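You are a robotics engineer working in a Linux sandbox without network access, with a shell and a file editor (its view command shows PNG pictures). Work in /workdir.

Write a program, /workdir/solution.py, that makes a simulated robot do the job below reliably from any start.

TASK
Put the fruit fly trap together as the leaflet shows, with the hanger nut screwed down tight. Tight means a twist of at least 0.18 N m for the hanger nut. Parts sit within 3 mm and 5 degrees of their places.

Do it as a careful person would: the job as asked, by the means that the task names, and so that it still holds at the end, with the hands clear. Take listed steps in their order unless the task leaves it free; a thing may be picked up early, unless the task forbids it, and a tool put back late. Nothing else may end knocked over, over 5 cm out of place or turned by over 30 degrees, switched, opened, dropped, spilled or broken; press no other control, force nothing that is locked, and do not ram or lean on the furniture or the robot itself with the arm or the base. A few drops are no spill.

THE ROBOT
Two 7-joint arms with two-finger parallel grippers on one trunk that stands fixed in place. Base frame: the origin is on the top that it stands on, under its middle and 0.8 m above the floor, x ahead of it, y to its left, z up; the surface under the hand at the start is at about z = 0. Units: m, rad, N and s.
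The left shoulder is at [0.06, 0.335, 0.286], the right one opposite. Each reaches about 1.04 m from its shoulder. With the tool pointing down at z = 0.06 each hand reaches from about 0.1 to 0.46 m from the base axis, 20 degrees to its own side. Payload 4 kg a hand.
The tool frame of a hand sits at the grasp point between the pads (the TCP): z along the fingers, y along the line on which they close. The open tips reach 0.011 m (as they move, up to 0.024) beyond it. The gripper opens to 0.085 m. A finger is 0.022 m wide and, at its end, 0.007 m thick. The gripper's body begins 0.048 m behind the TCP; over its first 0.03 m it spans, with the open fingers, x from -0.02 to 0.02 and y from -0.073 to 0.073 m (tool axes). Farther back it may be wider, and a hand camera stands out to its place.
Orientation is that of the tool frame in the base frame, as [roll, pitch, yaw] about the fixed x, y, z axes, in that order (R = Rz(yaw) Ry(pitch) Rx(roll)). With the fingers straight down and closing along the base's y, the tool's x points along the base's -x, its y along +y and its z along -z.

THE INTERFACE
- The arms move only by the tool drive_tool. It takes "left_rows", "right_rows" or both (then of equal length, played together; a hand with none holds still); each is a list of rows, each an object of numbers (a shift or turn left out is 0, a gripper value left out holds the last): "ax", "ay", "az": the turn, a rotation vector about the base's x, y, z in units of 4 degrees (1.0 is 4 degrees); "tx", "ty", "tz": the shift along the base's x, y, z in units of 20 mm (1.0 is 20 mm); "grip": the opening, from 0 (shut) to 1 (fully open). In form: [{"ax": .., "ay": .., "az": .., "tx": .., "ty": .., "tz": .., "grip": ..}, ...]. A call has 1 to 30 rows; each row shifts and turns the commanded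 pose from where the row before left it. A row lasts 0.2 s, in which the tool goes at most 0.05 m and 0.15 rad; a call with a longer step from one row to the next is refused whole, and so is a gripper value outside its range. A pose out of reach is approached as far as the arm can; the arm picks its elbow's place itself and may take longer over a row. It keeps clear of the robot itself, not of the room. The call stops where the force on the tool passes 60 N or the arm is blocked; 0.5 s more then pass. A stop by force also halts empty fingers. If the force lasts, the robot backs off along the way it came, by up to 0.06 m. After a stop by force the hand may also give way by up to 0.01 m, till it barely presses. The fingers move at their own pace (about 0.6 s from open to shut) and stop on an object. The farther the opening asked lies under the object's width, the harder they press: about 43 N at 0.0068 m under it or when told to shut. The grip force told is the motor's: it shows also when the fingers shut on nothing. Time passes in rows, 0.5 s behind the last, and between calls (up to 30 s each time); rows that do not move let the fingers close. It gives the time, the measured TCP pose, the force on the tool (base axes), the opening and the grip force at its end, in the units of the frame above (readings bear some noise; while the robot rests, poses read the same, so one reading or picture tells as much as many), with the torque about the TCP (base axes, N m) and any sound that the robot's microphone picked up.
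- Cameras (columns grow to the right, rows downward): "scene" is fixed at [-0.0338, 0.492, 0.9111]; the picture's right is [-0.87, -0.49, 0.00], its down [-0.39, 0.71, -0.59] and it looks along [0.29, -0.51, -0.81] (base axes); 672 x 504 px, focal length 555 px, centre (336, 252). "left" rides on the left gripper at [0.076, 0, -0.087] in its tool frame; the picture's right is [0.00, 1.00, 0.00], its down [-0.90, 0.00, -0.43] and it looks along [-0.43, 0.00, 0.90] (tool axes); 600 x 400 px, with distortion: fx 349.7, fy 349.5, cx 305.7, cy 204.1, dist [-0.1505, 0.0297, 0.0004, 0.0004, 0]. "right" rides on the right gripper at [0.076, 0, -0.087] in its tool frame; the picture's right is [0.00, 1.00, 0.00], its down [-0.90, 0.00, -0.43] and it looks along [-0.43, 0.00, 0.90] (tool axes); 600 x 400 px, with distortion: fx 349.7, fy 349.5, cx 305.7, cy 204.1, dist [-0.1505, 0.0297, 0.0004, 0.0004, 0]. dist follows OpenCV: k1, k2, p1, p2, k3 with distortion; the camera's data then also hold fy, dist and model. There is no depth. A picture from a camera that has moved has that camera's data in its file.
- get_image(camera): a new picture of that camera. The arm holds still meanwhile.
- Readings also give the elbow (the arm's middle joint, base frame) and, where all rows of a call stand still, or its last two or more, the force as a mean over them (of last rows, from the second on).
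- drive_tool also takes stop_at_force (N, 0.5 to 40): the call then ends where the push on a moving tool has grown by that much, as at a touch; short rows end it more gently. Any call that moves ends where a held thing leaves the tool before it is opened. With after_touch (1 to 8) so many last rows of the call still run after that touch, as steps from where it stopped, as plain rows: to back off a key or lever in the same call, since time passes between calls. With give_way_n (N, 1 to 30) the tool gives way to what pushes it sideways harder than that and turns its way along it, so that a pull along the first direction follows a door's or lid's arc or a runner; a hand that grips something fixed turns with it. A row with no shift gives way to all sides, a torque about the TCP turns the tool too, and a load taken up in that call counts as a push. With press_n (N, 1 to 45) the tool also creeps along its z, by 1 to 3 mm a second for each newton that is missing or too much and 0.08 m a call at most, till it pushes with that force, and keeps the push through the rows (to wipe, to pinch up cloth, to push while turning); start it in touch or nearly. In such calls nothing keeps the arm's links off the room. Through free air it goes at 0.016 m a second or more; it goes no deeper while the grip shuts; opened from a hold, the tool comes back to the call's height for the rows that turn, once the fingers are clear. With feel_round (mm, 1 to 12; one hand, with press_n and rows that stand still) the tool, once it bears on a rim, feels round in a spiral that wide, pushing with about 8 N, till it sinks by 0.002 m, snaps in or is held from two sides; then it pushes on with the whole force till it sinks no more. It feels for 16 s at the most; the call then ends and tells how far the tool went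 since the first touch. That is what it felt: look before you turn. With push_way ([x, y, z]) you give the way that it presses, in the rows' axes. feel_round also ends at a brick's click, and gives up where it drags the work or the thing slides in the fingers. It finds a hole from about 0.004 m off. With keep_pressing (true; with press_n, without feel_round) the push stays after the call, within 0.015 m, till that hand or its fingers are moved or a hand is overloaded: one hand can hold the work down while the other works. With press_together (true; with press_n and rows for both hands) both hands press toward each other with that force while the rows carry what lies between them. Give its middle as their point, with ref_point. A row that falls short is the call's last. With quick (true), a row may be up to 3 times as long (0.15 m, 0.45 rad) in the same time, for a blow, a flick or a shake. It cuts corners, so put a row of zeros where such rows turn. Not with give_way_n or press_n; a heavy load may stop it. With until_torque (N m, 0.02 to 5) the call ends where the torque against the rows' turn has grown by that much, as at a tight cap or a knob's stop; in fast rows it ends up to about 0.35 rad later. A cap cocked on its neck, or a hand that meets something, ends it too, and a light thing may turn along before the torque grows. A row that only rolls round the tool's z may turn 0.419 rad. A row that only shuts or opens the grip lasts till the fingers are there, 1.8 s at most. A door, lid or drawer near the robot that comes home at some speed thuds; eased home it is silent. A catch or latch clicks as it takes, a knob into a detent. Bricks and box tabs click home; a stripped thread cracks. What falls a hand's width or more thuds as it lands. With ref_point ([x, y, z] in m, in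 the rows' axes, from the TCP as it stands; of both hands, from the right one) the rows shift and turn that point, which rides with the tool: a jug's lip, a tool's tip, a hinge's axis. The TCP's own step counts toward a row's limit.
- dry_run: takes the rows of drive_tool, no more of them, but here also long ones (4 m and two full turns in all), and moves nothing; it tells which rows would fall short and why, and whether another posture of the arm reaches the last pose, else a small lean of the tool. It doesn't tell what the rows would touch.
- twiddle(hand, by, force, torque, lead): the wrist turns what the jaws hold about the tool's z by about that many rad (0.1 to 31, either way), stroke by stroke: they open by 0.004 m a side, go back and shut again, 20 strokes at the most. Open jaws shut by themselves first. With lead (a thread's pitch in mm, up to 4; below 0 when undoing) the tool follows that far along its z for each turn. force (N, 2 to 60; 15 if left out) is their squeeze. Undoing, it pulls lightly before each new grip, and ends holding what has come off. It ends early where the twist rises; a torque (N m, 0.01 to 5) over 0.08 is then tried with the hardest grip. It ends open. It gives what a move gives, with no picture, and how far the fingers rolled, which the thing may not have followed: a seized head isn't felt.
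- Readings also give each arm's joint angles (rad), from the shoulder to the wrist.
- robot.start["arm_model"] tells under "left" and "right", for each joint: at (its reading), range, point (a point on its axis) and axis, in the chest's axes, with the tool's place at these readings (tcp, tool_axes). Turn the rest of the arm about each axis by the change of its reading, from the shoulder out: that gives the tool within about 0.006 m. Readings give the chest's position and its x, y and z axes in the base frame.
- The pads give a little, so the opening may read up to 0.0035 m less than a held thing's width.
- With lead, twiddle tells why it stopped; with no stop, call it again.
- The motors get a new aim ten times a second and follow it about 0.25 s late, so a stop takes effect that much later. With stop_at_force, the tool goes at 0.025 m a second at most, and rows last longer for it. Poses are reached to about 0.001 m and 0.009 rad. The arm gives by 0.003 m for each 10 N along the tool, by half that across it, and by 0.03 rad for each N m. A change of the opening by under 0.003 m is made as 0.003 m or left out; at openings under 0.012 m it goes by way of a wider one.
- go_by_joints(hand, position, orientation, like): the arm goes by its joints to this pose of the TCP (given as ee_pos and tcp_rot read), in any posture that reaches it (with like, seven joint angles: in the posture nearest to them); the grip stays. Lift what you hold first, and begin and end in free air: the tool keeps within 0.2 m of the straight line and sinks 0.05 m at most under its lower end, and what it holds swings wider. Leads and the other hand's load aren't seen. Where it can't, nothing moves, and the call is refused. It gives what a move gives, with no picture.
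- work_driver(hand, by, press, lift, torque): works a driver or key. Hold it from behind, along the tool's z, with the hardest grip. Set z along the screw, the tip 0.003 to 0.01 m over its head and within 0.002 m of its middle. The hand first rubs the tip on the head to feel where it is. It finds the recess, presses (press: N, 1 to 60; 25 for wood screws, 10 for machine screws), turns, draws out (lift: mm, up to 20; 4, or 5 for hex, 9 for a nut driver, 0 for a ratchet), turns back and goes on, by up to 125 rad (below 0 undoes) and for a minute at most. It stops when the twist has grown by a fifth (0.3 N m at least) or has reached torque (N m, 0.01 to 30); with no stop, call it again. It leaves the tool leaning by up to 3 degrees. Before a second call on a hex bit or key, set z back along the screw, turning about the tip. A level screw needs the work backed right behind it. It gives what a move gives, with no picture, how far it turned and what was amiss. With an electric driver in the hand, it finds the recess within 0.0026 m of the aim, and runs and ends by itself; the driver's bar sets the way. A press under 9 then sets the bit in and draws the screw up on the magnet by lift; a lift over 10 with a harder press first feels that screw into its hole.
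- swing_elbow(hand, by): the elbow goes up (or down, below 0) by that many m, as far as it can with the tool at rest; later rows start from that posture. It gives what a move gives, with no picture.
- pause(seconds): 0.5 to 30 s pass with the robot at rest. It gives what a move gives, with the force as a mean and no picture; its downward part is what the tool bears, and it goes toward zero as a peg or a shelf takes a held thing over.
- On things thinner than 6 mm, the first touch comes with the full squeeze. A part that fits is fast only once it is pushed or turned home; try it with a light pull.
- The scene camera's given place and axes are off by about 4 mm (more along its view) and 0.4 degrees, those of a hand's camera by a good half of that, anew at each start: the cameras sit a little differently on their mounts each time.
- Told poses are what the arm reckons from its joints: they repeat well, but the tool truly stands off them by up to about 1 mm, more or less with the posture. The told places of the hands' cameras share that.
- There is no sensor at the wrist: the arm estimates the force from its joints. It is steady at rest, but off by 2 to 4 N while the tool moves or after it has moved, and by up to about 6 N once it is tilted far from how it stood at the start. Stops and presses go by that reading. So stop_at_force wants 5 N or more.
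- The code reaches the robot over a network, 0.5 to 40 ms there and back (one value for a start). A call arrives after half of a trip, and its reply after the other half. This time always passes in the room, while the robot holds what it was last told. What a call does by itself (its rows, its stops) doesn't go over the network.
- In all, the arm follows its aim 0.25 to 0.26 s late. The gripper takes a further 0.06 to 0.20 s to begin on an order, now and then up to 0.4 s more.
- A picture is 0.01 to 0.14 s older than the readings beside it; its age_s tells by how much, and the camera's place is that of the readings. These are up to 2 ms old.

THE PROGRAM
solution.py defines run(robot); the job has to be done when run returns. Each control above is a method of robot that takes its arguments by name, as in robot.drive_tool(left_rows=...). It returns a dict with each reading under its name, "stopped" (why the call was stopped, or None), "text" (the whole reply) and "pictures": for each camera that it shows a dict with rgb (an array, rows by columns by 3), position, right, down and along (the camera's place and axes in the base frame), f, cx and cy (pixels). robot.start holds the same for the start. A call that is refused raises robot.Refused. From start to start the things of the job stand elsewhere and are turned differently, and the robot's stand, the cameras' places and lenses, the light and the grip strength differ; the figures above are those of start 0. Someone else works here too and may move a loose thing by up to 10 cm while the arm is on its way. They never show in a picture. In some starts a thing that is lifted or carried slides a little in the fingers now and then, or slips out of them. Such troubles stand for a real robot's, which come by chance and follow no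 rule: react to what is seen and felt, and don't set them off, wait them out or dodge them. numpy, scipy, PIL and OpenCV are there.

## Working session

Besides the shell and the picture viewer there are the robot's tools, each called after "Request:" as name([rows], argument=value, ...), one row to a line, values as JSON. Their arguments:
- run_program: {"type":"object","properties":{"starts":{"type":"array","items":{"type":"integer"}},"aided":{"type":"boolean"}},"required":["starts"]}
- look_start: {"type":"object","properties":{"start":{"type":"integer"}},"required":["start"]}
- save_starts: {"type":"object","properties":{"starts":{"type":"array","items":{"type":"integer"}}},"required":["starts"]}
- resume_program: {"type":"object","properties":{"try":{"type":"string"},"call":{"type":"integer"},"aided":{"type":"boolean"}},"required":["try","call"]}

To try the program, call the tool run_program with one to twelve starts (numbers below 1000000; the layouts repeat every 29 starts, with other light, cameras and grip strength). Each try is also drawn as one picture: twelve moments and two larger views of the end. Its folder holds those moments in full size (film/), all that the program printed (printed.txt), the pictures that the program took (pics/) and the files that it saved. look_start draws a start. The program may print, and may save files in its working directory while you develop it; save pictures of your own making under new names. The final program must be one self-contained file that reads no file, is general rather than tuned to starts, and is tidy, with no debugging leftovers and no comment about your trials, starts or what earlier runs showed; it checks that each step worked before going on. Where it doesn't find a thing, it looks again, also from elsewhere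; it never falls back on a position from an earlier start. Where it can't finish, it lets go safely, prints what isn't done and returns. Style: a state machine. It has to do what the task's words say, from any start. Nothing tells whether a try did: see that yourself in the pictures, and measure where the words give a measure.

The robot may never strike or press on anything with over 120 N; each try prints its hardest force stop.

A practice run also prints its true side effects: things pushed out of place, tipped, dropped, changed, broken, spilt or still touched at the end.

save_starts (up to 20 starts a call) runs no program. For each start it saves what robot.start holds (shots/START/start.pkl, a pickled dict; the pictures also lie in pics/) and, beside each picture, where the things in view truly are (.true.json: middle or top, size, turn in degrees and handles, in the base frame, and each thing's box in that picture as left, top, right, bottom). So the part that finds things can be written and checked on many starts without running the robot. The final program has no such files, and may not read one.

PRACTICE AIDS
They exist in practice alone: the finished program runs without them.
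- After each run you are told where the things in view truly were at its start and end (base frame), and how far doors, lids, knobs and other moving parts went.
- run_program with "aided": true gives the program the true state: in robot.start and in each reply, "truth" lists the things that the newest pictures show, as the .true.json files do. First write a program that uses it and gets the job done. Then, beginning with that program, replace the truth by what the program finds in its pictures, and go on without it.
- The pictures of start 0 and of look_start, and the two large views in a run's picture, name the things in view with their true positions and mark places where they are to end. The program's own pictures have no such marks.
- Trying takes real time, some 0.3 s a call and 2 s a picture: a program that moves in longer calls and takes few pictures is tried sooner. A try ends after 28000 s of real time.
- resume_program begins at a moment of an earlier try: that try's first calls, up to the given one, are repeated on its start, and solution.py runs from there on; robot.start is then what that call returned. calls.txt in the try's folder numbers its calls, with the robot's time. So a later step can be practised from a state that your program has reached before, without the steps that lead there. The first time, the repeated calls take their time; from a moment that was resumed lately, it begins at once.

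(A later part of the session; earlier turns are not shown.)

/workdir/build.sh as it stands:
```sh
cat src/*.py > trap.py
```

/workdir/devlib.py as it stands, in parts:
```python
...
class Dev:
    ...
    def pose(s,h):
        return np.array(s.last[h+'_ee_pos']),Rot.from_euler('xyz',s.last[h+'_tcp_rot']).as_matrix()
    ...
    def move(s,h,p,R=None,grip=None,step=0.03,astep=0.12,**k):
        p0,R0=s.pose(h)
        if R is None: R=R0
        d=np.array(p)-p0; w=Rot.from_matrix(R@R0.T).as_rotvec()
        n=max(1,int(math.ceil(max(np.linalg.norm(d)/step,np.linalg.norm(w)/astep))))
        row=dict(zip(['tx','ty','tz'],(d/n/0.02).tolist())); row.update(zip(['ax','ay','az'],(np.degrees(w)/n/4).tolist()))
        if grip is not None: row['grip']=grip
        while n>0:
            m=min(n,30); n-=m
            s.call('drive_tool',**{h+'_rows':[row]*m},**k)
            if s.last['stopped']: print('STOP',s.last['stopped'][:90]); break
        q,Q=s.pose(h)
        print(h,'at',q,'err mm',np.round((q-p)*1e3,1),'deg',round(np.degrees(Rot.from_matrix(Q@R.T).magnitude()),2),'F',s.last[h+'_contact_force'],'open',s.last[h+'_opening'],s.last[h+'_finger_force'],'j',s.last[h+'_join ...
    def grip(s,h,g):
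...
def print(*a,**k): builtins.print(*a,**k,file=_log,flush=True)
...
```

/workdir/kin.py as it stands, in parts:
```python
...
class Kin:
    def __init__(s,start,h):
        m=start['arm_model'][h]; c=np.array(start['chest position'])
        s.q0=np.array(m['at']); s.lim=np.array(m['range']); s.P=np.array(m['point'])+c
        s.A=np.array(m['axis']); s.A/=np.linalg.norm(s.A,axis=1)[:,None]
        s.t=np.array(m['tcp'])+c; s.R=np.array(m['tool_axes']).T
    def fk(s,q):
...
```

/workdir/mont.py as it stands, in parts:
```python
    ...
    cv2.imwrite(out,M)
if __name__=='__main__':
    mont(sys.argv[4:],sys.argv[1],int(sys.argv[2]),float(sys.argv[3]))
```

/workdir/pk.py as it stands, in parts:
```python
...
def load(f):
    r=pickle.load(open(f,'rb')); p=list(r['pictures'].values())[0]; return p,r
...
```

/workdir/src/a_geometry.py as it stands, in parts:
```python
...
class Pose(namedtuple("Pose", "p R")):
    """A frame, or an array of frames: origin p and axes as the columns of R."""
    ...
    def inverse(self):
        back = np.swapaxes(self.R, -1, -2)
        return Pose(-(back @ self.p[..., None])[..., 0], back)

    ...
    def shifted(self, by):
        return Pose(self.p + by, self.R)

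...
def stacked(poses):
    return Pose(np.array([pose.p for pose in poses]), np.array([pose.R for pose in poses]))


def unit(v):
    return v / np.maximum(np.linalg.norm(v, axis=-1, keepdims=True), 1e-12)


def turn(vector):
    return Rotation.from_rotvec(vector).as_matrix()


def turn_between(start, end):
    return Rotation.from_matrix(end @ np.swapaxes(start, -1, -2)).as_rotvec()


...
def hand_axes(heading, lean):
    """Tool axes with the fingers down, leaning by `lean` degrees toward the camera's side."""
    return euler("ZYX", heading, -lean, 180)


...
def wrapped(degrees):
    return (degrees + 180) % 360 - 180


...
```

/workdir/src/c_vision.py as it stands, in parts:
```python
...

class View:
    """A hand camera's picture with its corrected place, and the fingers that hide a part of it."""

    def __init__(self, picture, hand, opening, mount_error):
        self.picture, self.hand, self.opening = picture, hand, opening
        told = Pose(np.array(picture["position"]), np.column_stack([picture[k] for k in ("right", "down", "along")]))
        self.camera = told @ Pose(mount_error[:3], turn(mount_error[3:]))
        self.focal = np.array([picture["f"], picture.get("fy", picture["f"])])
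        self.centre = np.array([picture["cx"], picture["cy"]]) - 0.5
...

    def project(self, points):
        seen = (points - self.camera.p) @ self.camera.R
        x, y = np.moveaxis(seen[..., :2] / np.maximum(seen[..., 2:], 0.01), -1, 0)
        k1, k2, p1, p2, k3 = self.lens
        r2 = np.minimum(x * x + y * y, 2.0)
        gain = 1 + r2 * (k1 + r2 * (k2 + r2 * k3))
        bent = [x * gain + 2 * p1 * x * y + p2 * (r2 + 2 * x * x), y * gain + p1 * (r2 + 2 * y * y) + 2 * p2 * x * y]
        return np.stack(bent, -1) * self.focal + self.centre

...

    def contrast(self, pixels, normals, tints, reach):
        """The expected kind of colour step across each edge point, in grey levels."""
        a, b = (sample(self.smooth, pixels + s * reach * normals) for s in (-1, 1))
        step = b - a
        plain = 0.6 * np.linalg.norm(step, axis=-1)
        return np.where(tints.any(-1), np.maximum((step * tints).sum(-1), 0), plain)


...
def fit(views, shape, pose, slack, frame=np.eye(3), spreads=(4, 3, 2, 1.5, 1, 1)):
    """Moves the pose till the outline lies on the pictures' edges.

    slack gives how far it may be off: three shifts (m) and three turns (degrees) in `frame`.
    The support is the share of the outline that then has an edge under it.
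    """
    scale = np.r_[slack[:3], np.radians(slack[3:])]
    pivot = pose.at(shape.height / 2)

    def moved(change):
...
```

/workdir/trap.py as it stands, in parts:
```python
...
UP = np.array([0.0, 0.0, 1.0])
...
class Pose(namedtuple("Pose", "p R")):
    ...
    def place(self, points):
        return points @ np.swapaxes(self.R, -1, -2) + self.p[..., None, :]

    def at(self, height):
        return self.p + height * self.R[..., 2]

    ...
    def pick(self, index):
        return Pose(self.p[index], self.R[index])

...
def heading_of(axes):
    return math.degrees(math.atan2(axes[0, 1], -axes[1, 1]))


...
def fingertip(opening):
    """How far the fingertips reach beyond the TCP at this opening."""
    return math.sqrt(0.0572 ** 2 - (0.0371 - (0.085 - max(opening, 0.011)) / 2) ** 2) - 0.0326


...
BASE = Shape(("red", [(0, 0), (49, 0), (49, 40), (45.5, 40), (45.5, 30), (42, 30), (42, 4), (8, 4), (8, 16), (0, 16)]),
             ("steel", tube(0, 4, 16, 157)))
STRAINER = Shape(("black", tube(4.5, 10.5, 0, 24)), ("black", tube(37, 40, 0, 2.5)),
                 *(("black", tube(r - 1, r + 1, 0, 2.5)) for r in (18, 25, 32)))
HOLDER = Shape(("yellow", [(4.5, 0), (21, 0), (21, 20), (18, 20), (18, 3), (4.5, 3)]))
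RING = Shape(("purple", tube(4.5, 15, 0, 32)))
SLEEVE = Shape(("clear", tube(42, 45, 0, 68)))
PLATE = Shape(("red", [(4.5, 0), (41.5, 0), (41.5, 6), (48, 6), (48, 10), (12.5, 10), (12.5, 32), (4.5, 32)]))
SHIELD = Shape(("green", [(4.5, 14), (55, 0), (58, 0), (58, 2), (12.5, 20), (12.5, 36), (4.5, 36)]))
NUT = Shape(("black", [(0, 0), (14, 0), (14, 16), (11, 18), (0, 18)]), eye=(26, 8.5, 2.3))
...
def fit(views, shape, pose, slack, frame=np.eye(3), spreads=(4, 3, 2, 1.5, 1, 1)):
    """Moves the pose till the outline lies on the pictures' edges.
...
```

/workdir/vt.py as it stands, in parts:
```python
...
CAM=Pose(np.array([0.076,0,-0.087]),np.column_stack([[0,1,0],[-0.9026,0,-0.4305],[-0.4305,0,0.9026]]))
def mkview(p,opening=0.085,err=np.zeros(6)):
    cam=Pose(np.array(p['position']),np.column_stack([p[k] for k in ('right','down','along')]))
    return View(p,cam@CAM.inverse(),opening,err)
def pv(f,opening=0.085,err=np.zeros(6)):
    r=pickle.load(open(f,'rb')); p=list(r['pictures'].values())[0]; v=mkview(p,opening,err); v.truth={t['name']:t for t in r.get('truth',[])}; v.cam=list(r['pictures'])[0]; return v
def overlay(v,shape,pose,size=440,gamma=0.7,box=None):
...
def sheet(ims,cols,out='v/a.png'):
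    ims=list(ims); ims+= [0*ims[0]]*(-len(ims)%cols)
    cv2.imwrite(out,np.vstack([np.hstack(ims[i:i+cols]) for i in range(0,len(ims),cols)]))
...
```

View /workdir/v/a.png

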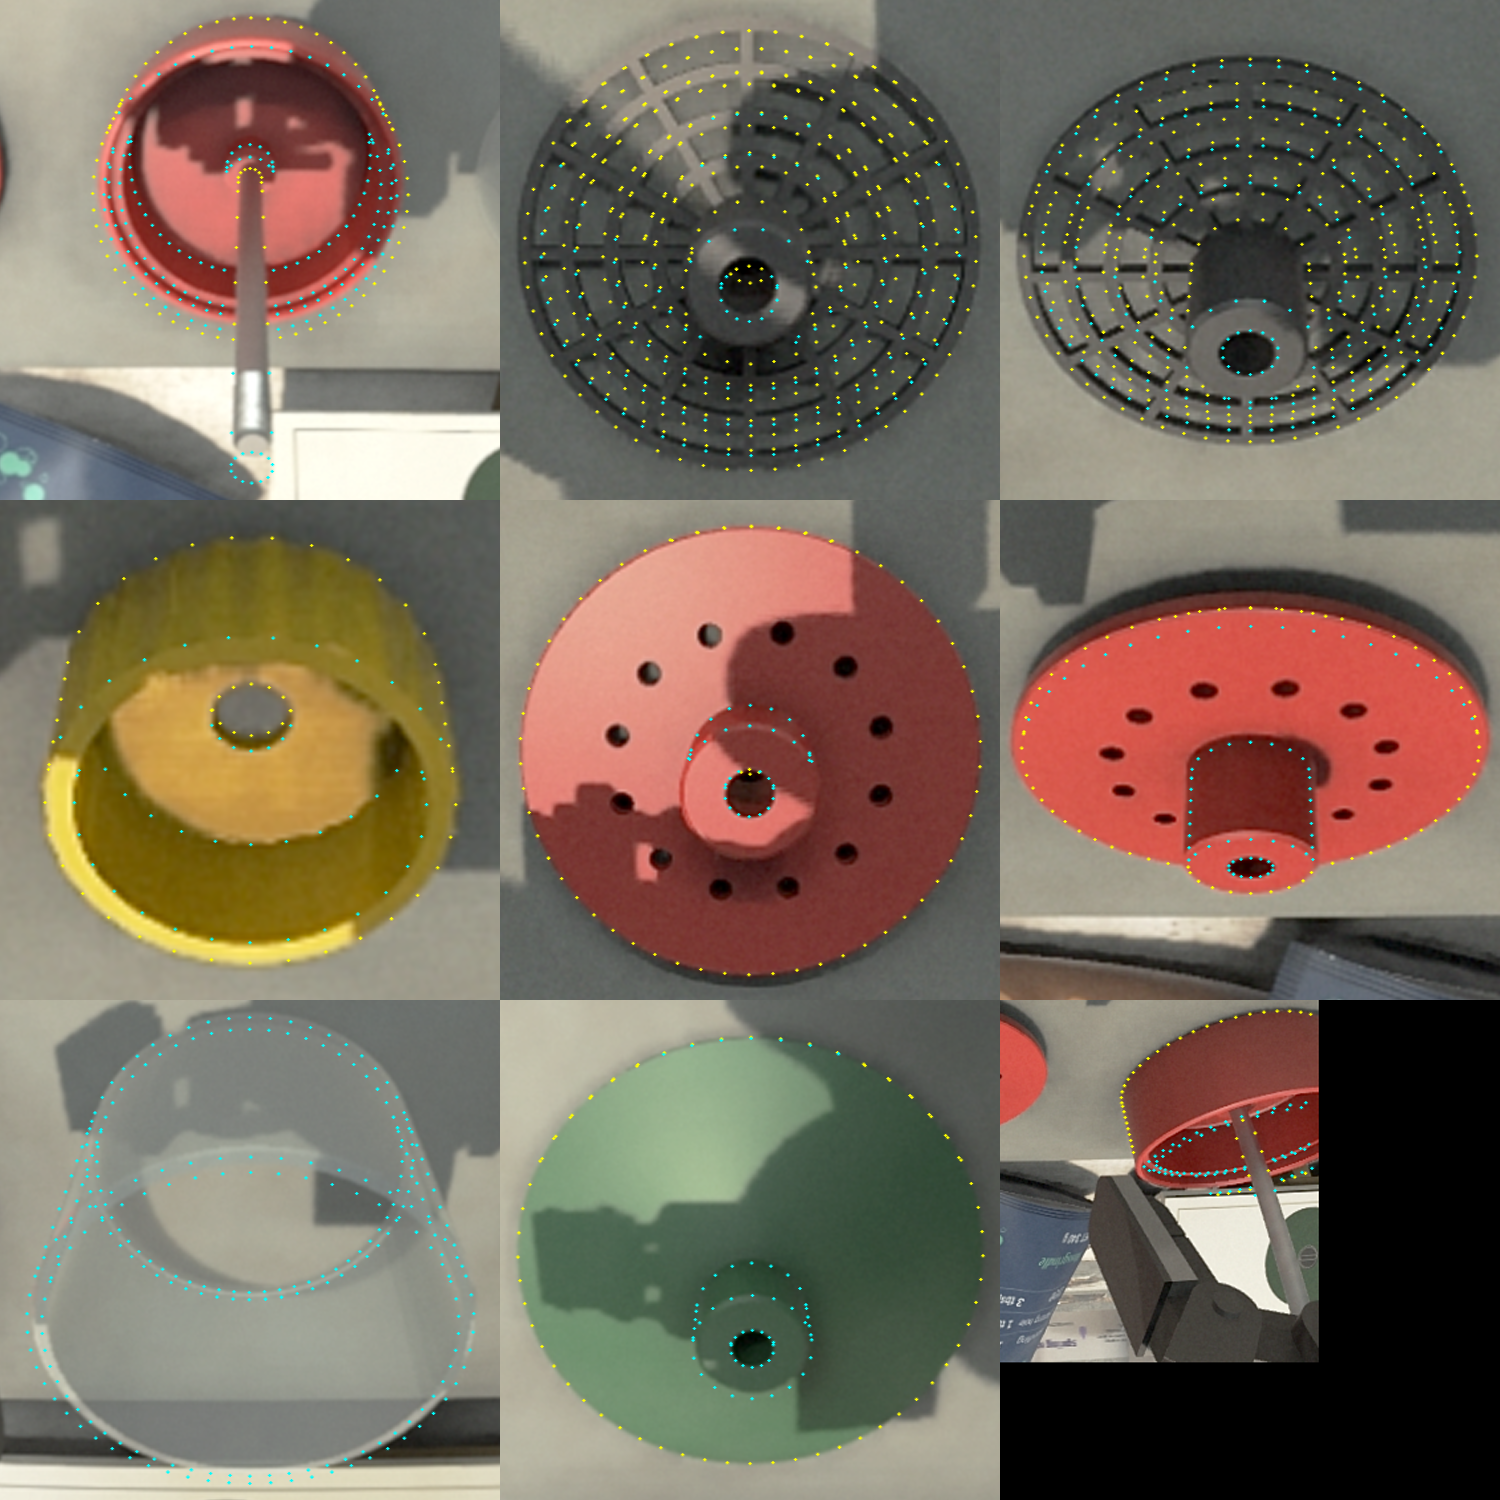

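```bash
cd /workdir; cat > src/e_arm.py <<'E'
# ---------------------------------------------------------------- the arms

class Trouble(Exception):
    """A step did not come off."""


class Chain:
    """One arm's kinematics, worked out for many postures at once."""

    def __init__(self, model, chest):
        self.rest, self.limits = np.array(model["at"]), np.array(model["range"])
        self.points, self.axes = np.array(model["point"]) + chest, unit(np.array(model["axis"]))
        self.tool = Pose(np.array(model["tcp"]) + chest, np.array(model["tool_axes"]).T)
        self.shoulder = np.r_[self.points[0, :2], self.points[1, 2]]
        self.upper, self.fore = (np.linalg.norm(self.points[i + 2] - self.points[i]) for i in (1, 3))
        self.hand = (self.tool.p - self.points[5]) @ self.tool.R[:, 2]
        self.sense = np.sign(self.axes[0, 2])

    def forward(self, joints):
        """The tool's poses, and the joints' points and axes."""
        frame, points, axes = Pose(np.zeros(3), np.eye(3)), [], []
        for point, axis, angle in zip(self.points, self.axes, (joints - self.rest).T):
            spin = turn(angle[:, None] * axis)
            frame = frame @ Pose(point - spin @ point, spin)
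            points.append(frame.p + frame.R @ point)
            axes.append(frame.R @ axis)
        return frame @ self.tool, np.stack(points, 1), np.stack(axes, 1)

    def _guess(self, goals):
        """Postures with the elbow straight up over the line from shoulder to wrist."""
        span = goals.at(-self.hand) - self.shoulder
        length = np.clip(np.linalg.norm(span, axis=1), 0.25, self.upper + self.fore - 0.01)
        bearing = np.arctan2(span[:, 1], span[:, 0])
        raised = np.arccos((self.upper ** 2 + length ** 2 - self.fore ** 2) / (2 * self.upper * length))
        joints = np.zeros((len(span), 7))
        joints[:, 0] = self.sense * bearing
        joints[:, 1] = np.arccos(unit(span)[:, 2]) - raised
        joints[:, 3] = np.arccos((length ** 2 - self.upper ** 2 - self.fore ** 2) / (2 * self.upper * self.fore))
        joints[:, 5] = 0.7
        heading = np.arctan2(goals.R[:, 0, 1], -goals.R[:, 1, 1])
        joints[:, 6] = self.sense * np.radians(wrapped(np.degrees(bearing - heading)))
        return joints

    def solve(self, goals, guess=None):
        """Postures for these tool poses, and the strain of each (inf where out of reach)."""
        joints = self._guess(goals) if guess is None else guess.copy()
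        middle, half = self.limits.mean(1), np.diff(self.limits).ravel() / 2
        for iteration in range(36):
            tool, points, axes = self.forward(joints)
            miss = np.c_[goals.p - tool.p, 0.3 * turn_between(tool.R, goals.R)]
            columns = np.concatenate([np.cross(axes, tool.p[:, None] - points), 0.3 * axes], 2)
            rows = np.swapaxes(columns, 1, 2)
            wish = -0.3 * ((joints - middle) / half) ** 7
            wish[:, :3] += 0.6 * np.cross(axes[:, :3], points[:, 3:4] - points[:, :3])[..., 2]
            wish *= iteration < 26
            left = miss[..., None] - rows @ wish[..., None]
            step = wish + (columns @ np.linalg.solve(rows @ columns + 2e-4 * np.eye(6), left))[..., 0]
            step *= np.minimum(1, 0.4 / np.abs(step).max(1, keepdims=True).clip(1e-9))
            joints = np.clip(joints + step, self.limits[:, 0] + 0.08, self.limits[:, 1] - 0.08)
        strain = (((joints - middle) / half) ** 8).sum(1) + 10 * np.maximum(0.45 - points[:, 3, 2], 0)
        return joints, np.where(np.linalg.norm(miss, axis=1) < 0.002, strain, np.inf)


class Arm:
    """One arm with its gripper and camera. `aim` is the pose last ordered, `pose` the one measured."""

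    TRAVEL_HEIGHT = 0.27

    def __init__(self, robot, name):
        self.robot, self.name = robot, name
        self.chain = Chain(robot.start["arm_model"][name], np.array(robot.start["chest position"]))
        self._read(robot.start)
        self.aim, self.mount_error = self.pose, np.zeros(6)
        self.mount = self.pose.inverse() @ told_camera(robot.start["pictures"][name])
        self.lens = robot.start["pictures"][name]

    def _read(self, reply):
        told = {key[len(self.name) + 1:]: value for key, value in reply.items() if key.startswith(self.name + "_")}
        self.pose = Pose(np.array(told["ee_pos"]), Rotation.from_euler("xyz", told["tcp_rot"]).as_matrix())
        self.joints, self.opening = np.array(told["joint angles"]), told["opening"]
        self.force, self.torque = np.array(told["contact_force"]), np.array(told["torque"])

    def drive(self, rows, **options):
        """Plays rows; tells why they were stopped, or None."""
        for first in range(0, len(rows), 30):
            reply = self.robot.drive_tool(**{self.name + "_rows": rows[first:first + 30]}, **options)
            self._read(reply)
            if reply["stopped"] or "press_n" in options:
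                self.aim = self.pose
            if reply["stopped"]:
                return reply["stopped"]
        return None

    def slide(self, *goals, step=0.04, **options):
        """Goes through the poses in straight lines; tells why it was stopped, or None."""
        rows = []
        for goal in goals:
            shift, spin = goal.p - self.aim.p, turn_between(self.aim.R, goal.R)
            count = max(math.ceil(max(np.linalg.norm(shift) / step, np.linalg.norm(spin) / 0.13)), 1)
            rows += [row(shift / count, spin / count)] * count
            self.aim = goal
        stopped = self.drive(rows + [{}], **options)
        if not stopped and (np.linalg.norm(self.pose.p - self.aim.p) > 0.005
                            or np.linalg.norm(turn_between(self.pose.R, self.aim.R)) > 0.05):
            self.aim = self.pose
            raise Trouble(f"the {self.name} arm fell short of its goal")
        return stopped

    def reach(self, *goals, **options):
        """As slide, where nothing may get in the way."""
        stopped = self.slide(*goals, **options)
        if stopped:
            raise Trouble(f"the {self.name} arm was stopped: {stopped}")

    def lower(self, distance, step=0.005):
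        """Goes straight down till it touches something; tells whether it did."""
        return bool(self.slide(self.aim.shifted(-distance * UP), step=step, stop_at_force=6))

    def high(self, pose):
        return pose.shifted(max(self.TRAVEL_HEIGHT - pose.p[2], 0) * UP)

    def travel(self, goal):
        """Goes up, over in an easy posture, and down to the goal."""
        if self.aim.p[2] < self.TRAVEL_HEIGHT - 0.005:
            self.reach(self.high(self.aim))
        low, _ = self.chain.solve(stacked([goal]))
        over = self.high(goal)
        posture = self.chain.solve(stacked([over]), low)[0][0]
        try:
            self._read(self.robot.go_by_joints(hand=self.name, position=over.p.tolist(), like=posture.tolist(),
                                               orientation=Rotation.from_matrix(over.R).as_euler("xyz").tolist()))
            arrived = np.linalg.norm(self.pose.p - over.p) < 0.003
            self.aim = over if arrived else self.pose
        except self.robot.Refused:
            share = np.linspace(0, 1, 9)[1:-1, None]
            swept = self.chain.forward(self.joints + share * (posture - self.joints))[0].R
            self.reach(*map(Pose, self.aim.p + share * (over.p - self.aim.p), swept), over)
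        self.reach(over, goal)

    def grip(self, opening):
        self.drive([{"grip": min(opening / 0.085, 1.0)}])

    def sight(self, hand, opening):
        """What the camera would see with the hand at this pose."""
        return Sight(self.lens, self.corrected(hand @ self.mount), hand, opening)

    def corrected(self, camera):
        return camera @ Pose(self.mount_error[:3], turn(self.mount_error[3:]))

    def look(self):
        picture = self.robot.get_image(camera=self.name)["pictures"][self.name]
        return View(picture, self.corrected(told_camera(picture)), self.pose, self.opening)

    def facing(self, target, distance, axes, pixel=(0.0, -0.1)):
        """The hand's pose that puts the target at this place in the picture (in focal lengths)."""
        eye = target - distance * unit(axes @ self.mount.R @ np.r_[pixel, 1])
        return Pose(eye - axes @ self.mount.p, axes)


def row(shift, spin):
    values = np.r_[shift / 0.02, np.degrees(spin) / 4]
    return dict(zip(("tx", "ty", "tz", "ax", "ay", "az"), values.tolist()))


E
python3 - <<'E'
import re
s=open('/workdir/src/c_vision.py').read()
old=s[s.index('class View:'):s.index('    def project(self')]
new='''def told_camera(picture):
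    return Pose(np.array(picture["position"]), np.column_stack([picture[k] for k in ("right", "down", "along")]))


class Sight:
    """What a hand's camera takes in from one place, with its own fingers in the way."""

    def __init__(self, picture, camera, hand, opening):
        self.picture, self.camera, self.hand, self.opening = picture, camera, hand, opening
        self.focal = np.array([picture["f"], picture.get("fy", picture["f"])])
        self.centre = np.array([picture["cx"], picture["cy"]]) - 0.5
        self.lens = np.array(picture.get("dist", np.zeros(5)), float)
        self.size = np.array(picture["rgb"].shape[1::-1])

'''
s=s.replace(old,new)
s=s.replace('''    def contrast(self, pixels''','''
class View(Sight):
    """A sight with its picture."""

    def __init__(self, picture, camera, hand, opening):
        super().__init__(picture, camera, hand, opening)
        rgb = picture["rgb"].astype(np.float32)
        cast = np.median((rgb[::4, ::4] + 1) / (rgb[::4, ::4].mean(2, keepdims=True) + 1), axis=(0, 1))
        self.smooth = cv2.GaussianBlur(rgb / np.clip(cast, 0.9, 1.1), (0, 0), 0.7)

    def contrast(self, pixels''')
open('/workdir/src/c_vision.py','w').write(s)
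s=open('/workdir/vt.py').read()
s=s.replace("return View(p,cam@CAM.inverse(),opening,err)","return View(p,cam@Pose(err[:3],turn(err[3:])),cam@CAM.inverse(),opening)")
open('/workdir/vt.py','w').write(s)
E
sh build.sh; cat > t2.py <<'E'
from vt import *
import time
st=pickle.load(open('shots/14/start.pkl','rb'))
print(np.round(hand_axes(30,37),3))
for h in ('left','right'):
    c=Chain(st['arm_model'][h],np.array(st['chest position'])); print(c.shoulder,c.upper,c.fore,c.hand,c.sense)
    hs=np.arange(-180,180,30)
    for p,lean in (([.285,.055,.06],37),([.285,-.195,.04],37),([.285,.055,.2],0),([.158,-.268,.03],-35),([.267,.423,.03],0)):
        g=stacked([Pose(np.array(p),hand_axes(a,lean)) for a in hs]); t=time.time()
        q,s=c.solve(g); print(h,p,lean,np.round(s,2),round(time.time()-t,2))
    print(np.round(c.solve(stacked([Pose(np.array([.285,.055,.2]),hand_axes(a,0)) for a in hs]))[0],2))
E
python3 t2.py
```

```text
[[ 0.692  0.5    0.521]
 [ 0.399 -0.866  0.301]
 [ 0.602  0.    -0.799]]
[0.0599 0.33   0.2856] 0.4208302032886898 0.3144275433227821 0.30950017999999996 -1.0
left [0.285, 0.055, 0.06] 37 [0.93  inf  inf  inf  inf  inf 0.49  inf  inf 0.83 0.54 0.63] 0.01
left [0.285, -0.195, 0.04] 37 [ inf  inf 0.   0.01 0.03 0.03 0.03  inf  inf  inf  inf  inf] 0.01
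left [0.285, 0.055, 0.2] 0 [0.93  inf 0.01 0.01 0.01 0.01 0.01 0.01  inf 0.72 0.37 0.48] 0.01
left [0.158, -0.268, 0.03] -35 [0.02 0.51  inf  inf  inf 2.26 0.09  inf  inf 0.1  0.11  inf] 0.01
left [0.267, 0.423, 0.03] 0 [inf inf inf inf inf inf inf inf inf inf inf inf] 0.01
[[ 1.87  0.89  1.79  1.99 -0.87  1.48 -2.97]
 [ 1.66  1.36  2.22  1.97 -1.06  1.96 -2.97]
 [ 0.55  0.27 -0.4   1.95  0.13  0.95  1.07]
 [ 0.7   0.25 -0.22  1.95  0.07  0.94  0.62]
 [ 0.84  0.24 -0.06  1.96  0.02  0.94  0.15]
 [ 0.99  0.24  0.14  1.96 -0.04  0.94 -0.31]
 [ 1.13  0.24  0.31  1.97 -0.09  0.95 -0.78]
 [ 1.28  0.25  0.49  1.97 -0.14  0.95 -1.24]
 [ 0.14  1.31 -2.06  1.93  1.13  1.91  2.97]
 [-0.03  0.81 -1.57  1.93  0.84  1.33  2.91]
 [ 0.02  0.54 -1.24  1.93  0.58  1.1   2.69]
 [ 1.88  0.59  1.48  1.99 -0.64  1.18 -2.75]]
[ 0.0599 -0.33    0.2856] 0.4208261992794651 0.31439139619270756 0.30950088 1.0
right [0.285, 0.055, 0.06] 37 [ inf  inf 0.77  inf  inf  inf 0.09 0.3   inf 0.27 0.02  inf] 0.01
right [0.285, -0.195, 0.04] 37 [0.46 0.33 0.46 0.63 0.88  inf  inf  inf  inf  inf 0.95 0.64] 0.01
right [0.285, 0.055, 0.2] 0 [ inf 0.74 0.36 0.74  inf 0.01 0.01 0.01 0.   0.   0.01  inf] 0.01
right [0.158, -0.268, 0.03] -35 [ inf  inf  inf  inf  inf  inf 0.43 0.33 0.4   inf  inf  inf] 0.01
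right [0.267, 0.423, 0.03] 0 [inf inf inf inf inf inf inf inf inf inf inf inf] 0.01
[[ 1.79  1.26  1.98  1.7  -1.19  1.92 -2.97]
 [ 1.83  0.78  1.4   1.7  -0.79  1.35 -2.91]
 [ 0.46  0.6  -0.91  1.65  0.51  1.15  2.68]
 [ 0.31  0.84 -1.35  1.65  0.84  1.36  2.92]
 [ 0.38  1.32 -1.96  1.65  1.28  1.93  2.97]
 [ 1.43  0.46  0.58  1.69 -0.28  1.07 -1.3 ]
 [ 1.31  0.44  0.39  1.68 -0.19  1.06 -0.86]
 [ 1.18  0.43  0.2   1.68 -0.1   1.05 -0.42]
 [ 1.05  0.43  0.01  1.67 -0.01  1.04  0.01]
 [ 0.92  0.44 -0.18  1.67  0.09  1.04  0.45]
 [ 0.79  0.46 -0.36  1.66  0.18  1.05  0.89]
 [ 1.71  1.4   2.15  1.64 -1.26  1.96 -2.97]]
```

```bash
cd /workdir; sed -i 's/wrapped(np.degrees(bearing - heading))/wrapped(np.degrees(heading - bearing))/' src/e_arm.py; sh build.sh; sed -i 's/^    print(np.round(c.solve.*$/    print(np.round(c.solve(stacked([Pose(np.array([.285,-.195,.04]),hand_axes(a,37)) for a in hs]))[0],2))/' t2.py; python3 t2.py
```

```text
[[ 0.692  0.5    0.521]
 [ 0.399 -0.866  0.301]
 [ 0.602  0.    -0.799]]
[0.0599 0.33   0.2856] 0.4208302032886898 0.3144275433227821 0.30950017999999996 -1.0
left [0.285, 0.055, 0.06] 37 [0.2  0.14 0.19  inf  inf  inf 0.63 0.16 0.15 0.23 0.39 0.33] 0.02
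left [0.285, -0.195, 0.04] 37 [0.34 0.06 0.02 0.01 0.03 0.03 0.04 0.09 0.91  inf  inf  inf] 0.01
left [0.285, 0.055, 0.2] 0 [0.09 0.02 0.01 0.01 0.01 0.01 0.01 0.01 0.03 0.14 0.38 0.28] 0.02
left [0.158, -0.268, 0.03] -35 [0.02 0.51  inf  inf  inf 2.26 0.1  0.   0.01 0.07 0.07 0.02] 0.01
left [0.267, 0.423, 0.03] 0 [inf inf inf inf inf inf inf inf inf inf inf inf] 0.01
[[ 0.82  1.21 -0.24  0.87 -0.29  1.47  2.28]
 [ 0.72  1.03 -0.24  1.34 -0.52  0.99  2.1 ]
 [ 0.57  0.93 -0.45  1.72 -0.67  0.42  1.89]
 [ 0.61  0.88 -0.54  1.99 -0.06 -0.17  0.76]
 [ 1.35  0.77  0.18  2.07 -0.01 -0.33 -0.2 ]
 [ 1.86  0.91  0.66  1.92  0.43  0.05 -1.42]
 [ 1.69  0.94  0.32  1.57  0.62  0.7  -1.99]
 [ 1.58  1.1   0.25  1.15  0.4   1.2  -2.16]
 [ 1.47  1.3   0.33  0.65  0.13  1.68 -2.36]
 [ 1.25  1.59  0.4   0.11 -0.17  1.96 -2.77]
 [ 1.14  1.64 -0.09  0.11  0.02  1.96  2.97]
 [ 0.98  1.47 -0.27  0.26 -0.06  1.96  2.57]]
[ 0.0599 -0.33    0.2856] 0.4208261992794651 0.31439139619270756 0.30950088 1.0
right [0.285, 0.055, 0.06] 37 [0.17 0.37 0.73 0.35 0.16 0.1  0.11 0.36  inf 0.24 0.08 0.1 ] 0.01
right [0.285, -0.195, 0.04] 37 [0.23 0.33 0.23 0.19 0.3   inf  inf  inf  inf  inf 0.28 0.19] 0.01
right [0.285, 0.055, 0.2] 0 [0.05 0.18 0.37 0.17 0.04 0.01 0.01 0.   0.   0.   0.01 0.01] 0.01
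right [0.158, -0.268, 0.03] -35 [ inf  inf  inf  inf  inf  inf 0.42 0.33 0.4   inf  inf  inf] 0.01
right [0.267, 0.423, 0.03] 0 [inf inf inf inf inf inf inf inf inf inf inf inf] 0.01
[[-0.06  0.91 -0.56  1.9   0.2   1.04  2.54]
 [ 0.12  0.96 -0.65  1.84  0.44  1.2   2.64]
 [ 1.14  0.89  0.59  1.92 -0.21  1.06 -2.53]
 [ 1.34  0.84  0.55  2.06  0.02  0.83 -2.43]
 [ 1.58  0.81  0.6   2.29  0.25  0.51 -2.35]
 [ 1.9   0.88  0.86  2.45  0.38  0.03 -2.13]
 [ 2.14  0.76  1.07  2.45  0.08 -0.42 -1.36]
 [ 0.53 -0.52 -0.03  2.45 -0.07 -0.17  0.03]
 [-0.91  0.83 -0.87  2.45  0.05 -0.53  1.29]
 [-0.81  0.95 -0.82  2.45 -0.3  -0.02  2.07]
 [-0.51  0.84 -0.59  2.27 -0.24  0.49  2.34]
 [-0.26  0.86 -0.53  2.05 -0.03  0.81  2.44]]
```

```bash
cd /workdir; cat > src/f_bench.py <<'E'
# ---------------------------------------------------------------- the work place

BOARD_HALF, BOARD_TOP = np.array([0.095, 0.38]), 0.015
# Upright keep-out cylinders as (x, y, radius, top): the robot's own posts in the base frame,
# and what stands beyond the board's ends, from the board's middle.
POSTS = np.array([(0.06, 0.33, 0.052, 0.4), (0.06, -0.33, 0.052, 0.4), (0.0, 0.0, 0.07, 1.0)])
BEYOND_ENDS = np.array([(-0.156, 0.581, 0.175, 0.2), (0.265, 0.566, 0.18, 0.55), (0.05, -0.5, 0.1, 0.045)])


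def hand_balls(opening):
    """Balls (x, y, z, radius) that fill the gripper, its camera and the wrist."""
    half, tip = opening / 2, fingertip(opening)
    pairs = [(x, half + 0.0035, tip - 0.0035, 0.0035) for x in (-0.0075, 0.0075)]
    pairs += [(x, half + 0.005, tip - 0.02, 0.006) for x in (-0.006, 0.006)]
    pairs += [(0, half + 0.013, tip - 0.042, 0.015), (0, half / 2 + 0.036, -0.05, 0.02), (0, 0.025, -0.075, 0.025),
              (0.081, 0.008, -0.097, 0.024), (0.055, 0.025, -0.155, 0.025)]
    singles = [(0, 0, -0.115, 0.04), (0.05, 0, -0.115, 0.02)] + [(0, 0, z, 0.05) for z in (-0.16, -0.21, -0.26, -0.31)]
    return np.array(pairs + [(x, -y, z, r) for x, y, z, r in pairs] + singles)


def columns_round(shape, pose):
    """Upright cylinders (x, y, radius, top) that enclose a posed shape."""
    points = pose.place(np.vstack([shape.ring_points, [0, 0, shape.height]]))
    found = []
    for top in np.unique(np.ceil(points[:, 2] / 0.004)) * 0.004:
        layer = points[points[:, 2] > top - 0.004, :2]
        middle = (layer.min(0) + layer.max(0)) / 2
        found.append((*middle, max(np.linalg.norm(layer - middle, axis=1).max(), 0.004), top))
    return np.array(found)


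class Bench:
    """The board, and the room that the things on and round it leave for a hand."""

    def __init__(self):
        self.board = np.array([0.26, 0.08])
        self.things = {}

    def level(self, xy):
        """The height of what bears a thing here."""
        return np.where((np.abs(xy[..., :2] - self.board) < BOARD_HALF).all(-1), BOARD_TOP, 0.0)

    def columns(self, without):
        loose = [columns_round(*thing) for name, thing in self.things.items() if name not in without]
        return np.vstack([POSTS, BEYOND_ENDS + np.r_[self.board, 0, 0], *loose])

    def room(self, centres, radii, without=()):
        """The least gap between each set of balls and the things, the board and bench aside."""
        columns = self.columns(without)
        aside = np.linalg.norm(centres[..., None, :2] - columns[:, :2], axis=-1) - columns[:, 2]
        above = centres[..., None, 2] - columns[:, 3]
        gaps = np.hypot(np.maximum(aside, 0), np.maximum(above, 0)).min(-1)
        leaning_things = self.board[0] + BOARD_HALF[0] + 0.005 + 0.5 * centres[..., 2]
        return (np.minimum(gaps, 0.9 * (leaning_things - centres[..., 0])) - radii).min(-1)

    def headroom(self, centres, radii):
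        """The least gap between each set of balls and the board or the bench."""
        aside = np.linalg.norm(np.maximum(np.abs(centres[..., :2] - self.board) - BOARD_HALF, 0), axis=-1)
        over_board = np.hypot(aside, np.maximum(centres[..., 2] - BOARD_TOP, 0))
        return (np.minimum(over_board, centres[..., 2]) - radii).min(-1)

    def cost(self, arm, hands, opening, without=(), rises=(0.0,)):
        """How awkward each pose of the hand is; inf where it does not fit or cannot be reached."""
        balls = hand_balls(opening)
        centres = hands.place(balls[:, :3])
        room = self.room(centres, balls[:, 3], without)
        fits = (room > 0.002) & (self.headroom(centres, balls[:, 3]) > 0.001)
        cost = np.where(fits, 60 * np.maximum(0.025 - room, 0), np.inf)
        joints = None
        for rise in rises if fits.any() else ():
            joints, strain = arm.chain.solve(hands.pick(fits).shifted(rise * UP), joints)
            cost[fits] += strain / len(rises)
        return cost


E
sh build.sh
cat > solution.py <<'E'
import sys,pickle; sys.path.insert(0,'/workdir')
from trap import *
import time
def run(robot):
    log=open('log.txt','w')
    T={t['name']:t for t in robot.start['truth']}
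    L,R=Arm(robot,'left'),Arm(robot,'right')
    b=Bench(); b.board=np.array(T['trap base']['centre'][:2])
    SH={'trap base':BASE,'strainer disc':STRAINER,'lure holder':HOLDER,'lure ring':RING,'trap sleeve':SLEEVE,'entry plate':PLATE,'rain shield':SHIELD,'hanger nut':NUT}
    for n,s in SH.items():
        if n in T: b.things[n]=(s,Pose(np.array(T[n]['centre'])-s.height/2*UP,np.eye(3)))
    park={L:Pose(np.array([.18,.55,.36]),hand_axes(0,0)),R:Pose(np.array([.18,-.55,.36]),hand_axes(0,0))}
    k=0
    for a,o in ((R,L),(L,R)):
      o.travel(park[o])
      for n in (('lure holder','strainer disc','entry plate','trap base','lure ring') if a is R else ('trap base','trap sleeve','rain shield','hanger nut')):
        if n not in b.things: continue
        c=b.things[n][1].at(SH[n].height/2); D=0.25 if n=='trap base' else 0.17
        for lean,hs in ((25,range(-180,180,30)),(-10,(0,30,-30,60,-60)),(-10,(180,150,-150,120,-120)),(-35,range(-180,180,15))):
            H=stacked([a.facing(c,D,hand_axes(h,lean),(0,-0.1)) for h in hs])
            cost=b.cost(a,H,0.085)+0.002*np.abs(wrapped(np.array(hs)-heading_of(a.aim.R)))
            i=cost.argmin()
            if cost[i]>2: print(n,lean,'none',file=log); continue
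            t0=time.time()
            try: a.travel(H.pick(i))
            except Trouble as e: print(e,file=log); continue
            r=robot.get_image(camera=a.name); r['hand']=(a.pose.p,a.pose.R); pickle.dump(r,open('%02d_%s.pkl'%(k,n.split()[1]),'wb')); k+=1
            print(k-1,a.name,n,lean,list(hs)[i],round(cost[i],2),a.joints,a.chain.solve(H.pick([i]))[0].round(2),round(time.time()-t0,1),file=log,flush=True)
E
```

```text
(no output)
```

Request:
run_program(starts=[7], aided=true)

```text
start 7: the program ran to its end; ended at 233 s after 111 calls; force stops 0; side effects: none; picture: runs/021_start7/film.png
truly, at the start (base frame, m): strainer disc middle [0.285, -0.195, 0.027], turned -90.0 degrees; lure holder middle [0.181, -0.306, 0.021], turned -95.0 degrees; lure ring middle [0.243, -0.288, 0.031], turned -90.0 degrees; trap sleeve middle [0.295, 0.193, 0.049], turned -4.0 degrees; entry plate middle [0.285, -0.075, 0.031], turned -90.0 degrees; rain shield middle [0.295, 0.318, 0.033], turned -90.0 degrees; trap leaflet middle [0.483, 0.274, 0.167], turned -91.0 degrees; sack top middle [0.704, -0.195, 0.332]; pouch top middle [0.519, -0.057, 0.127]; worm castings sack middle [0.643, -0.171, 0.106], turned -125.0 degrees; mycorrhizae pouch middle [0.459, -0.022, 0.054], turned -121.0 degrees; trap leaflet stand middle [0.478, 0.275, 0.017], turned -90.0 degrees; trap base middle [0.285, 0.055, 0.094], turned -90.0 degrees; potting scoop middle [0.335, -0.42, 0.021], turned -28.0 degrees; trap work board middle [0.285, 0.055, 0.008], turned -90.0 degrees; measuring jug middle [0.5, -0.61, 0.073], turned -130.0 degrees
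truly, at the end (base frame, m): strainer disc middle [0.285, -0.195, 0.027], turned -90.0 degrees; lure holder middle [0.181, -0.306, 0.021], turned -95.0 degrees; lure ring middle [0.243, -0.288, 0.031], turned -90.0 degrees; trap sleeve middle [0.295, 0.193, 0.049], turned -4.0 degrees; entry plate middle [0.285, -0.075, 0.031], turned -90.0 degrees; rain shield middle [0.295, 0.318, 0.033], turned -90.0 degrees; hanger nut middle [0.281, 0.409, 0.029], turned 67.0 degrees; trap leaflet middle [0.483, 0.274, 0.167], turned -91.0 degrees; trap leaflet stand middle [0.478, 0.275, 0.017], turned -90.0 degrees; trap base middle [0.285, 0.055, 0.094], turned -90.0 degrees; trap work board middle [0.285, 0.055, 0.008], turned -90.0 degrees; mycorrhizae pouch middle [0.459, -0.022, 0.054], turned -121.0 degrees; plant label middle [0.27, -0.565, 0.001], turned -75.0 degrees; open grow bag middle [0.129, 0.636, 0.077], turned -90.0 degrees; ball of twine middle [0.29, -0.73, 0.035], turned -90.0 degrees; grow bag rim middle [0.129, 0.636, 0.193]
```

```bash
cd /workdir; cat runs/021_start7/log.txt; tail -3 runs/021_start7/printed.txt
```

```text
0 right lure holder 25 -180 0.58 [-0.642  0.792 -1.051  2.295  0.623  0.967  2.232] [[-0.48  0.64 -0.76  2.3   0.42  0.85  2.52]] 5.3
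lure holder -10 none
lure holder -10 none
1 right lure holder -35 30 0.44 [0.403 0.56  0.012 2.258 0.084 0.934 0.059] [[0.42 0.56 0.03 2.26 0.08 0.93 0.07]] 10.1
2 right strainer disc 25 150 0.41 [-0.291  0.665 -0.581  2.04   0.063  0.85   2.323] [[-0.23  0.64 -0.49  2.04 -0.01  0.85  2.4 ]] 9.1
3 right strainer disc -10 60 0.32 [ 0.501  0.368 -0.134  2.255  0.18   0.693  0.271] [[0.64 0.36 0.04 2.26 0.1  0.68 0.36]] 8.5
4 right strainer disc -10 120 0.46 [0.735 0.298 0.028 2.375 0.328 0.52  1.094] [[0.79 0.3  0.09 2.37 0.3  0.52 1.13]] 5.8
5 right strainer disc -35 105 0.07 [1.227 0.6   0.19  2.098 0.393 0.942 0.471] [[1.21 0.6  0.16 2.1  0.4  0.95 0.46]] 5.7
6 right entry plate 25 120 0.18 [ 0.019  0.536 -0.375  2.21  -0.476  0.557  2.166] [[ 0.01  0.54 -0.39  2.21 -0.46  0.55  2.14]] 6.8
7 right entry plate -10 60 0.13 [0.869 0.476 0.    2.005 0.04  0.827 0.154] [[0.89 0.48 0.03 2.   0.03 0.83 0.16]] 7.5
8 right entry plate -10 120 0.15 [1.035 0.433 0.087 2.096 0.19  0.698 0.99 ] [[1.04 0.43 0.09 2.1  0.19 0.7  0.99]] 5.9
9 right entry plate -35 120 0.01 [1.363 0.688 0.108 1.84  0.419 1.093 0.543] [[1.39 0.69 0.15 1.84 0.4  1.08 0.57]] 4.7
10 right trap base 25 120 0.01 [ 0.506  0.318 -0.131  1.845 -0.476  0.993  1.733] [[ 0.47  0.32 -0.18  1.85 -0.46  0.98  1.72]] 5.7
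11 right trap base -10 60 0.18 [ 1.054  0.586  0.021  1.286 -0.009  1.445  0.019] [[ 1.05  0.59  0.02  1.29 -0.01  1.44  0.01]] 6.4
12 right trap base -10 120 0.15 [1.229 0.499 0.061 1.438 0.112 1.316 0.887] [[1.23 0.5  0.06 1.44 0.11 1.31 0.88]] 4.7
13 right trap base -35 150 0.11 [1.644 0.635 0.099 1.471 0.475 1.386 0.894] [[1.68 0.63 0.16 1.48 0.45 1.37 0.91]] 3.8
14 right lure ring 25 150 0.25 [-0.723  0.684 -0.82   2.166  0.314  0.887  2.3  ] [[-0.6   0.61 -0.63  2.17  0.18  0.86  2.47]] 8.3
lure ring -10 none
lure ring -10 none
15 right lure ring -35 60 0.23 [0.721 0.569 0.093 2.143 0.223 1.011 0.246] [[0.72 0.57 0.1  2.14 0.22 1.01 0.25]] 7.9
16 left trap base 25 60 0.26 [ 1.531  0.456  0.374  1.644  0.188  1.344 -2.283] [[ 1.5   0.45  0.33  1.64  0.21  1.35 -2.3 ]] 7.9
17 left trap base -10 60 0.02 [ 0.646  0.148  0.014  1.95  -0.206  1.033 -1.574] [[ 0.6   0.15 -0.03  1.95 -0.2   1.03 -1.58]] 4.0
18 left trap base -10 180 0.28 [ 0.981  0.096 -0.133  2.014  0.204  0.965  1.915] [[1.11 0.09 0.01 2.02 0.19 0.96 1.94]] 9.1
19 left trap base -35 -135 0.14 [1.552 0.527 0.086 1.67  0.428 1.374 0.714] [[1.59 0.53 0.15 1.67 0.4  1.36 0.74]] 4.7
20 left trap sleeve 25 -150 0.44 [-0.286  0.621 -0.576  1.99   0.024  0.935  2.349] [[-0.22  0.6  -0.48  1.99 -0.03  0.93  2.41]] 6.4
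21 left trap sleeve -10 -60 0.27 [0.607 0.319 0.012 2.204 0.101 0.777 0.375] [[0.63 0.32 0.04 2.2  0.09 0.78 0.38]] 8.0
22 left trap sleeve -10 -120 0.34 [0.728 0.257 0.035 2.313 0.283 0.623 1.164] [[0.76 0.25 0.07 2.31 0.27 0.62 1.19]] 6.1
23 left trap sleeve -35 -120 0.19 [1.274 0.499 0.143 2.187 0.545 0.911 0.524] [[1.31 0.5  0.19 2.19 0.52 0.9  0.55]] 5.4
24 left rain shield 25 -90 0.42 [-1.04   0.511 -0.557  2.335 -0.204  0.593  2.267] [[-1.02  0.51 -0.52  2.33 -0.23  0.6   2.3 ]] 8.3
25 left rain shield -10 -30 0.36 [-0.356  0.372 -0.599  2.314  0.387  0.726 -0.019] [[0.14 0.3  0.02 2.33 0.1  0.67 0.32]] 8.3
rain shield -10 none
26 left rain shield -35 -60 0.09 [0.585 0.597 0.108 2.049 0.291 1.045 0.353] [[0.6  0.6  0.12 2.05 0.29 1.04 0.36]] 6.3
```

```bash
cd /workdir; cat > t3.py <<'E'
from vt import *
import sys
D=sorted(glob.glob('runs/021_start7/*.pkl'))
def views(n,errs): 
    out=[]
    for f in D:
        if f.endswith(n.split()[1]+'.pkl'):
            v=pv(f); out.append(pv(f,err=errs[v.cam]))
    return out
# camera error from the outer outlines of simple parts
def calib(rows):
    keys=sorted({r[0] for r in rows}); A=[];y=[]
    for k,v,p in rows:
        c=(p-v.camera.p)@v.camera.R; a=np.zeros((3,6+2*len(keys))); R=v.camera.R
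        a[:,:3]=-R; a[:,3:6]=R@np.cross(np.eye(3),c); i=6+2*keys.index(k); a[0,i]=a[1,i+1]=1
        A.append(a/5e-4); y.append((p-[0,0,.015])/5e-4)
    A=np.vstack(A+[np.c_[np.diag([1/.0025]*3+[1/.005]*3),np.zeros((6,2*len(keys)))]]); y=np.concatenate(y+[np.zeros(6)])
    x=np.linalg.lstsq(A,y,rcond=None)[0]; print('res',np.round((A@x-y)[:-6].reshape(-1,3)*.5,1).tolist()); return x[:6],dict(zip(keys,x[6:].reshape(-1,2)))
XY={'strainer disc':(.285,-.195),'entry plate':(.285,-.075),'trap base':(.285,.055),'lure ring':(.243,-.288),'trap sleeve':(.295,.193),'rain shield':(.295,.318)}
if __name__=='__main__':
    errs={'left':np.zeros(6),'right':np.zeros(6)}; rows={'left':[],'right':[]}; ims=[]
    for n in XY:
        for v in views(n,errs):
            r=fit([v],SH[n],Pose(np.array([*XY[n],.015]),np.eye(3)),(.005,.005,.005,.2,.2,.01),spreads=(6,5,4,3,2,1.5,1,1))
            print(n,v.cam,np.round((r.pose.p-[*XY[n],.015])*1e3,1),round(r.support,2)); rows[v.cam].append((n,v,r.pose.p))
            if n in sys.argv[1:]: ims.append(overlay(v,SH[n],r.pose,400))
    for h in rows: e,xy=calib(rows[h]); print(h,e*1e3,xy)
    sheet(ims,4)
E
python3 t3.py 'trap base' 'strainer disc' 'entry plate'
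```

```text
strainer disc right [-0.8  0.1 -2.1] 0.3
strainer disc right [ 0.5  0.8 -2.8] 0.3
strainer disc right [-0.6  1.2 -2.9] 0.34
strainer disc right [-1.2  0.3 -2.2] 0.42
entry plate right [-2.2  1.1  0.4] 0.82
entry plate right [-0.4  2.3 -1.1] 0.77
entry plate right [-2.4  1.2 -1. ] 0.79
entry plate right [-1.9  0.5 -1.7] 0.76
trap base right [-1.5  1.6 -1. ] 0.64
trap base right [-0.3  2.4 -3.7] 0.57
trap base right [-2.4  1.6 -4. ] 0.6
trap base right [-0.9 -1.  -2.1] 0.54
trap base left [-3.  -0.3 -5.9] 0.61
trap base left [-3.6 -1.9 -6.5] 0.59
trap base left [ 2.8 -2.6 -3.3] 0.66
trap base left [ 4.6  1.9 -2.4] 0.58
lure ring right [-3.2 -0.1 -2.7] 0.77
lure ring right [-2.9 -1.8 -4.3] 0.56
trap sleeve left [ 1.6  0.8 -0.9] 0.39
trap sleeve left [-0.5  0.5  0.1] 0.34
trap sleeve left [-0.  -0.2  1.2] 0.34
trap sleeve left [-0.6 -0.7  0.8] 0.41
rain shield left [ 1.7  1.5 -3.4] 0.56
rain shield left [-1.9  3.2 -2.2] 0.53
rain shield left [ 0.3  2.5 -0.3] 0.3
res [[0.7, 0.2, 2.7], [0.5, 0.4, 4.6], [-0.1, 0.5, 1.4], [-1.0, -1.1, 1.9], [-1.2, -2.6, -2.4], [-1.6, 0.4, -1.9], [1.0, 0.6, -3.0], [1.8, 1.6, -1.1], [-0.1, 0.1, 0.1], [0.7, -1.0, 0.4], [-0.6, 0.9, -0.0]]
left [-1.58847463 -1.87084169 -3.33606769 -2.50222593 10.67776164  3.00801345] {'rain shield': array([0.29611217, 0.31819435]), 'trap base': array([0.284997  , 0.05483012]), 'trap sleeve': array([0.29391069, 0.1910479 ])}
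res [[-0.8, 0.5, 0.8], [-0.2, 0.6, 0.6], [-0.0, -0.6, 0.6], [1.1, -0.5, -0.2], [-0.3, 1.0, -1.8], [-0.6, -0.5, -1.2], [0.4, -0.1, -1.3], [0.5, -0.3, -0.7], [-0.7, 0.5, -0.3], [0.1, -0.2, 1.2], [0.6, -0.6, 1.5], [-0.0, 0.3, -0.6], [-0.6, -0.8, 1.3], [0.6, 0.8, 1.9]]
right [ 0.37423183  1.03346947 -1.46184291 -5.59595131  1.50093234  4.66341431] {'entry plate': array([ 0.2841966 , -0.07436115]), 'lure ring': array([ 0.2413949 , -0.28928805]), 'strainer disc': array([ 0.28552883, -0.19481113]), 'trap base': array([0.28509461, 0.05515275])}
```

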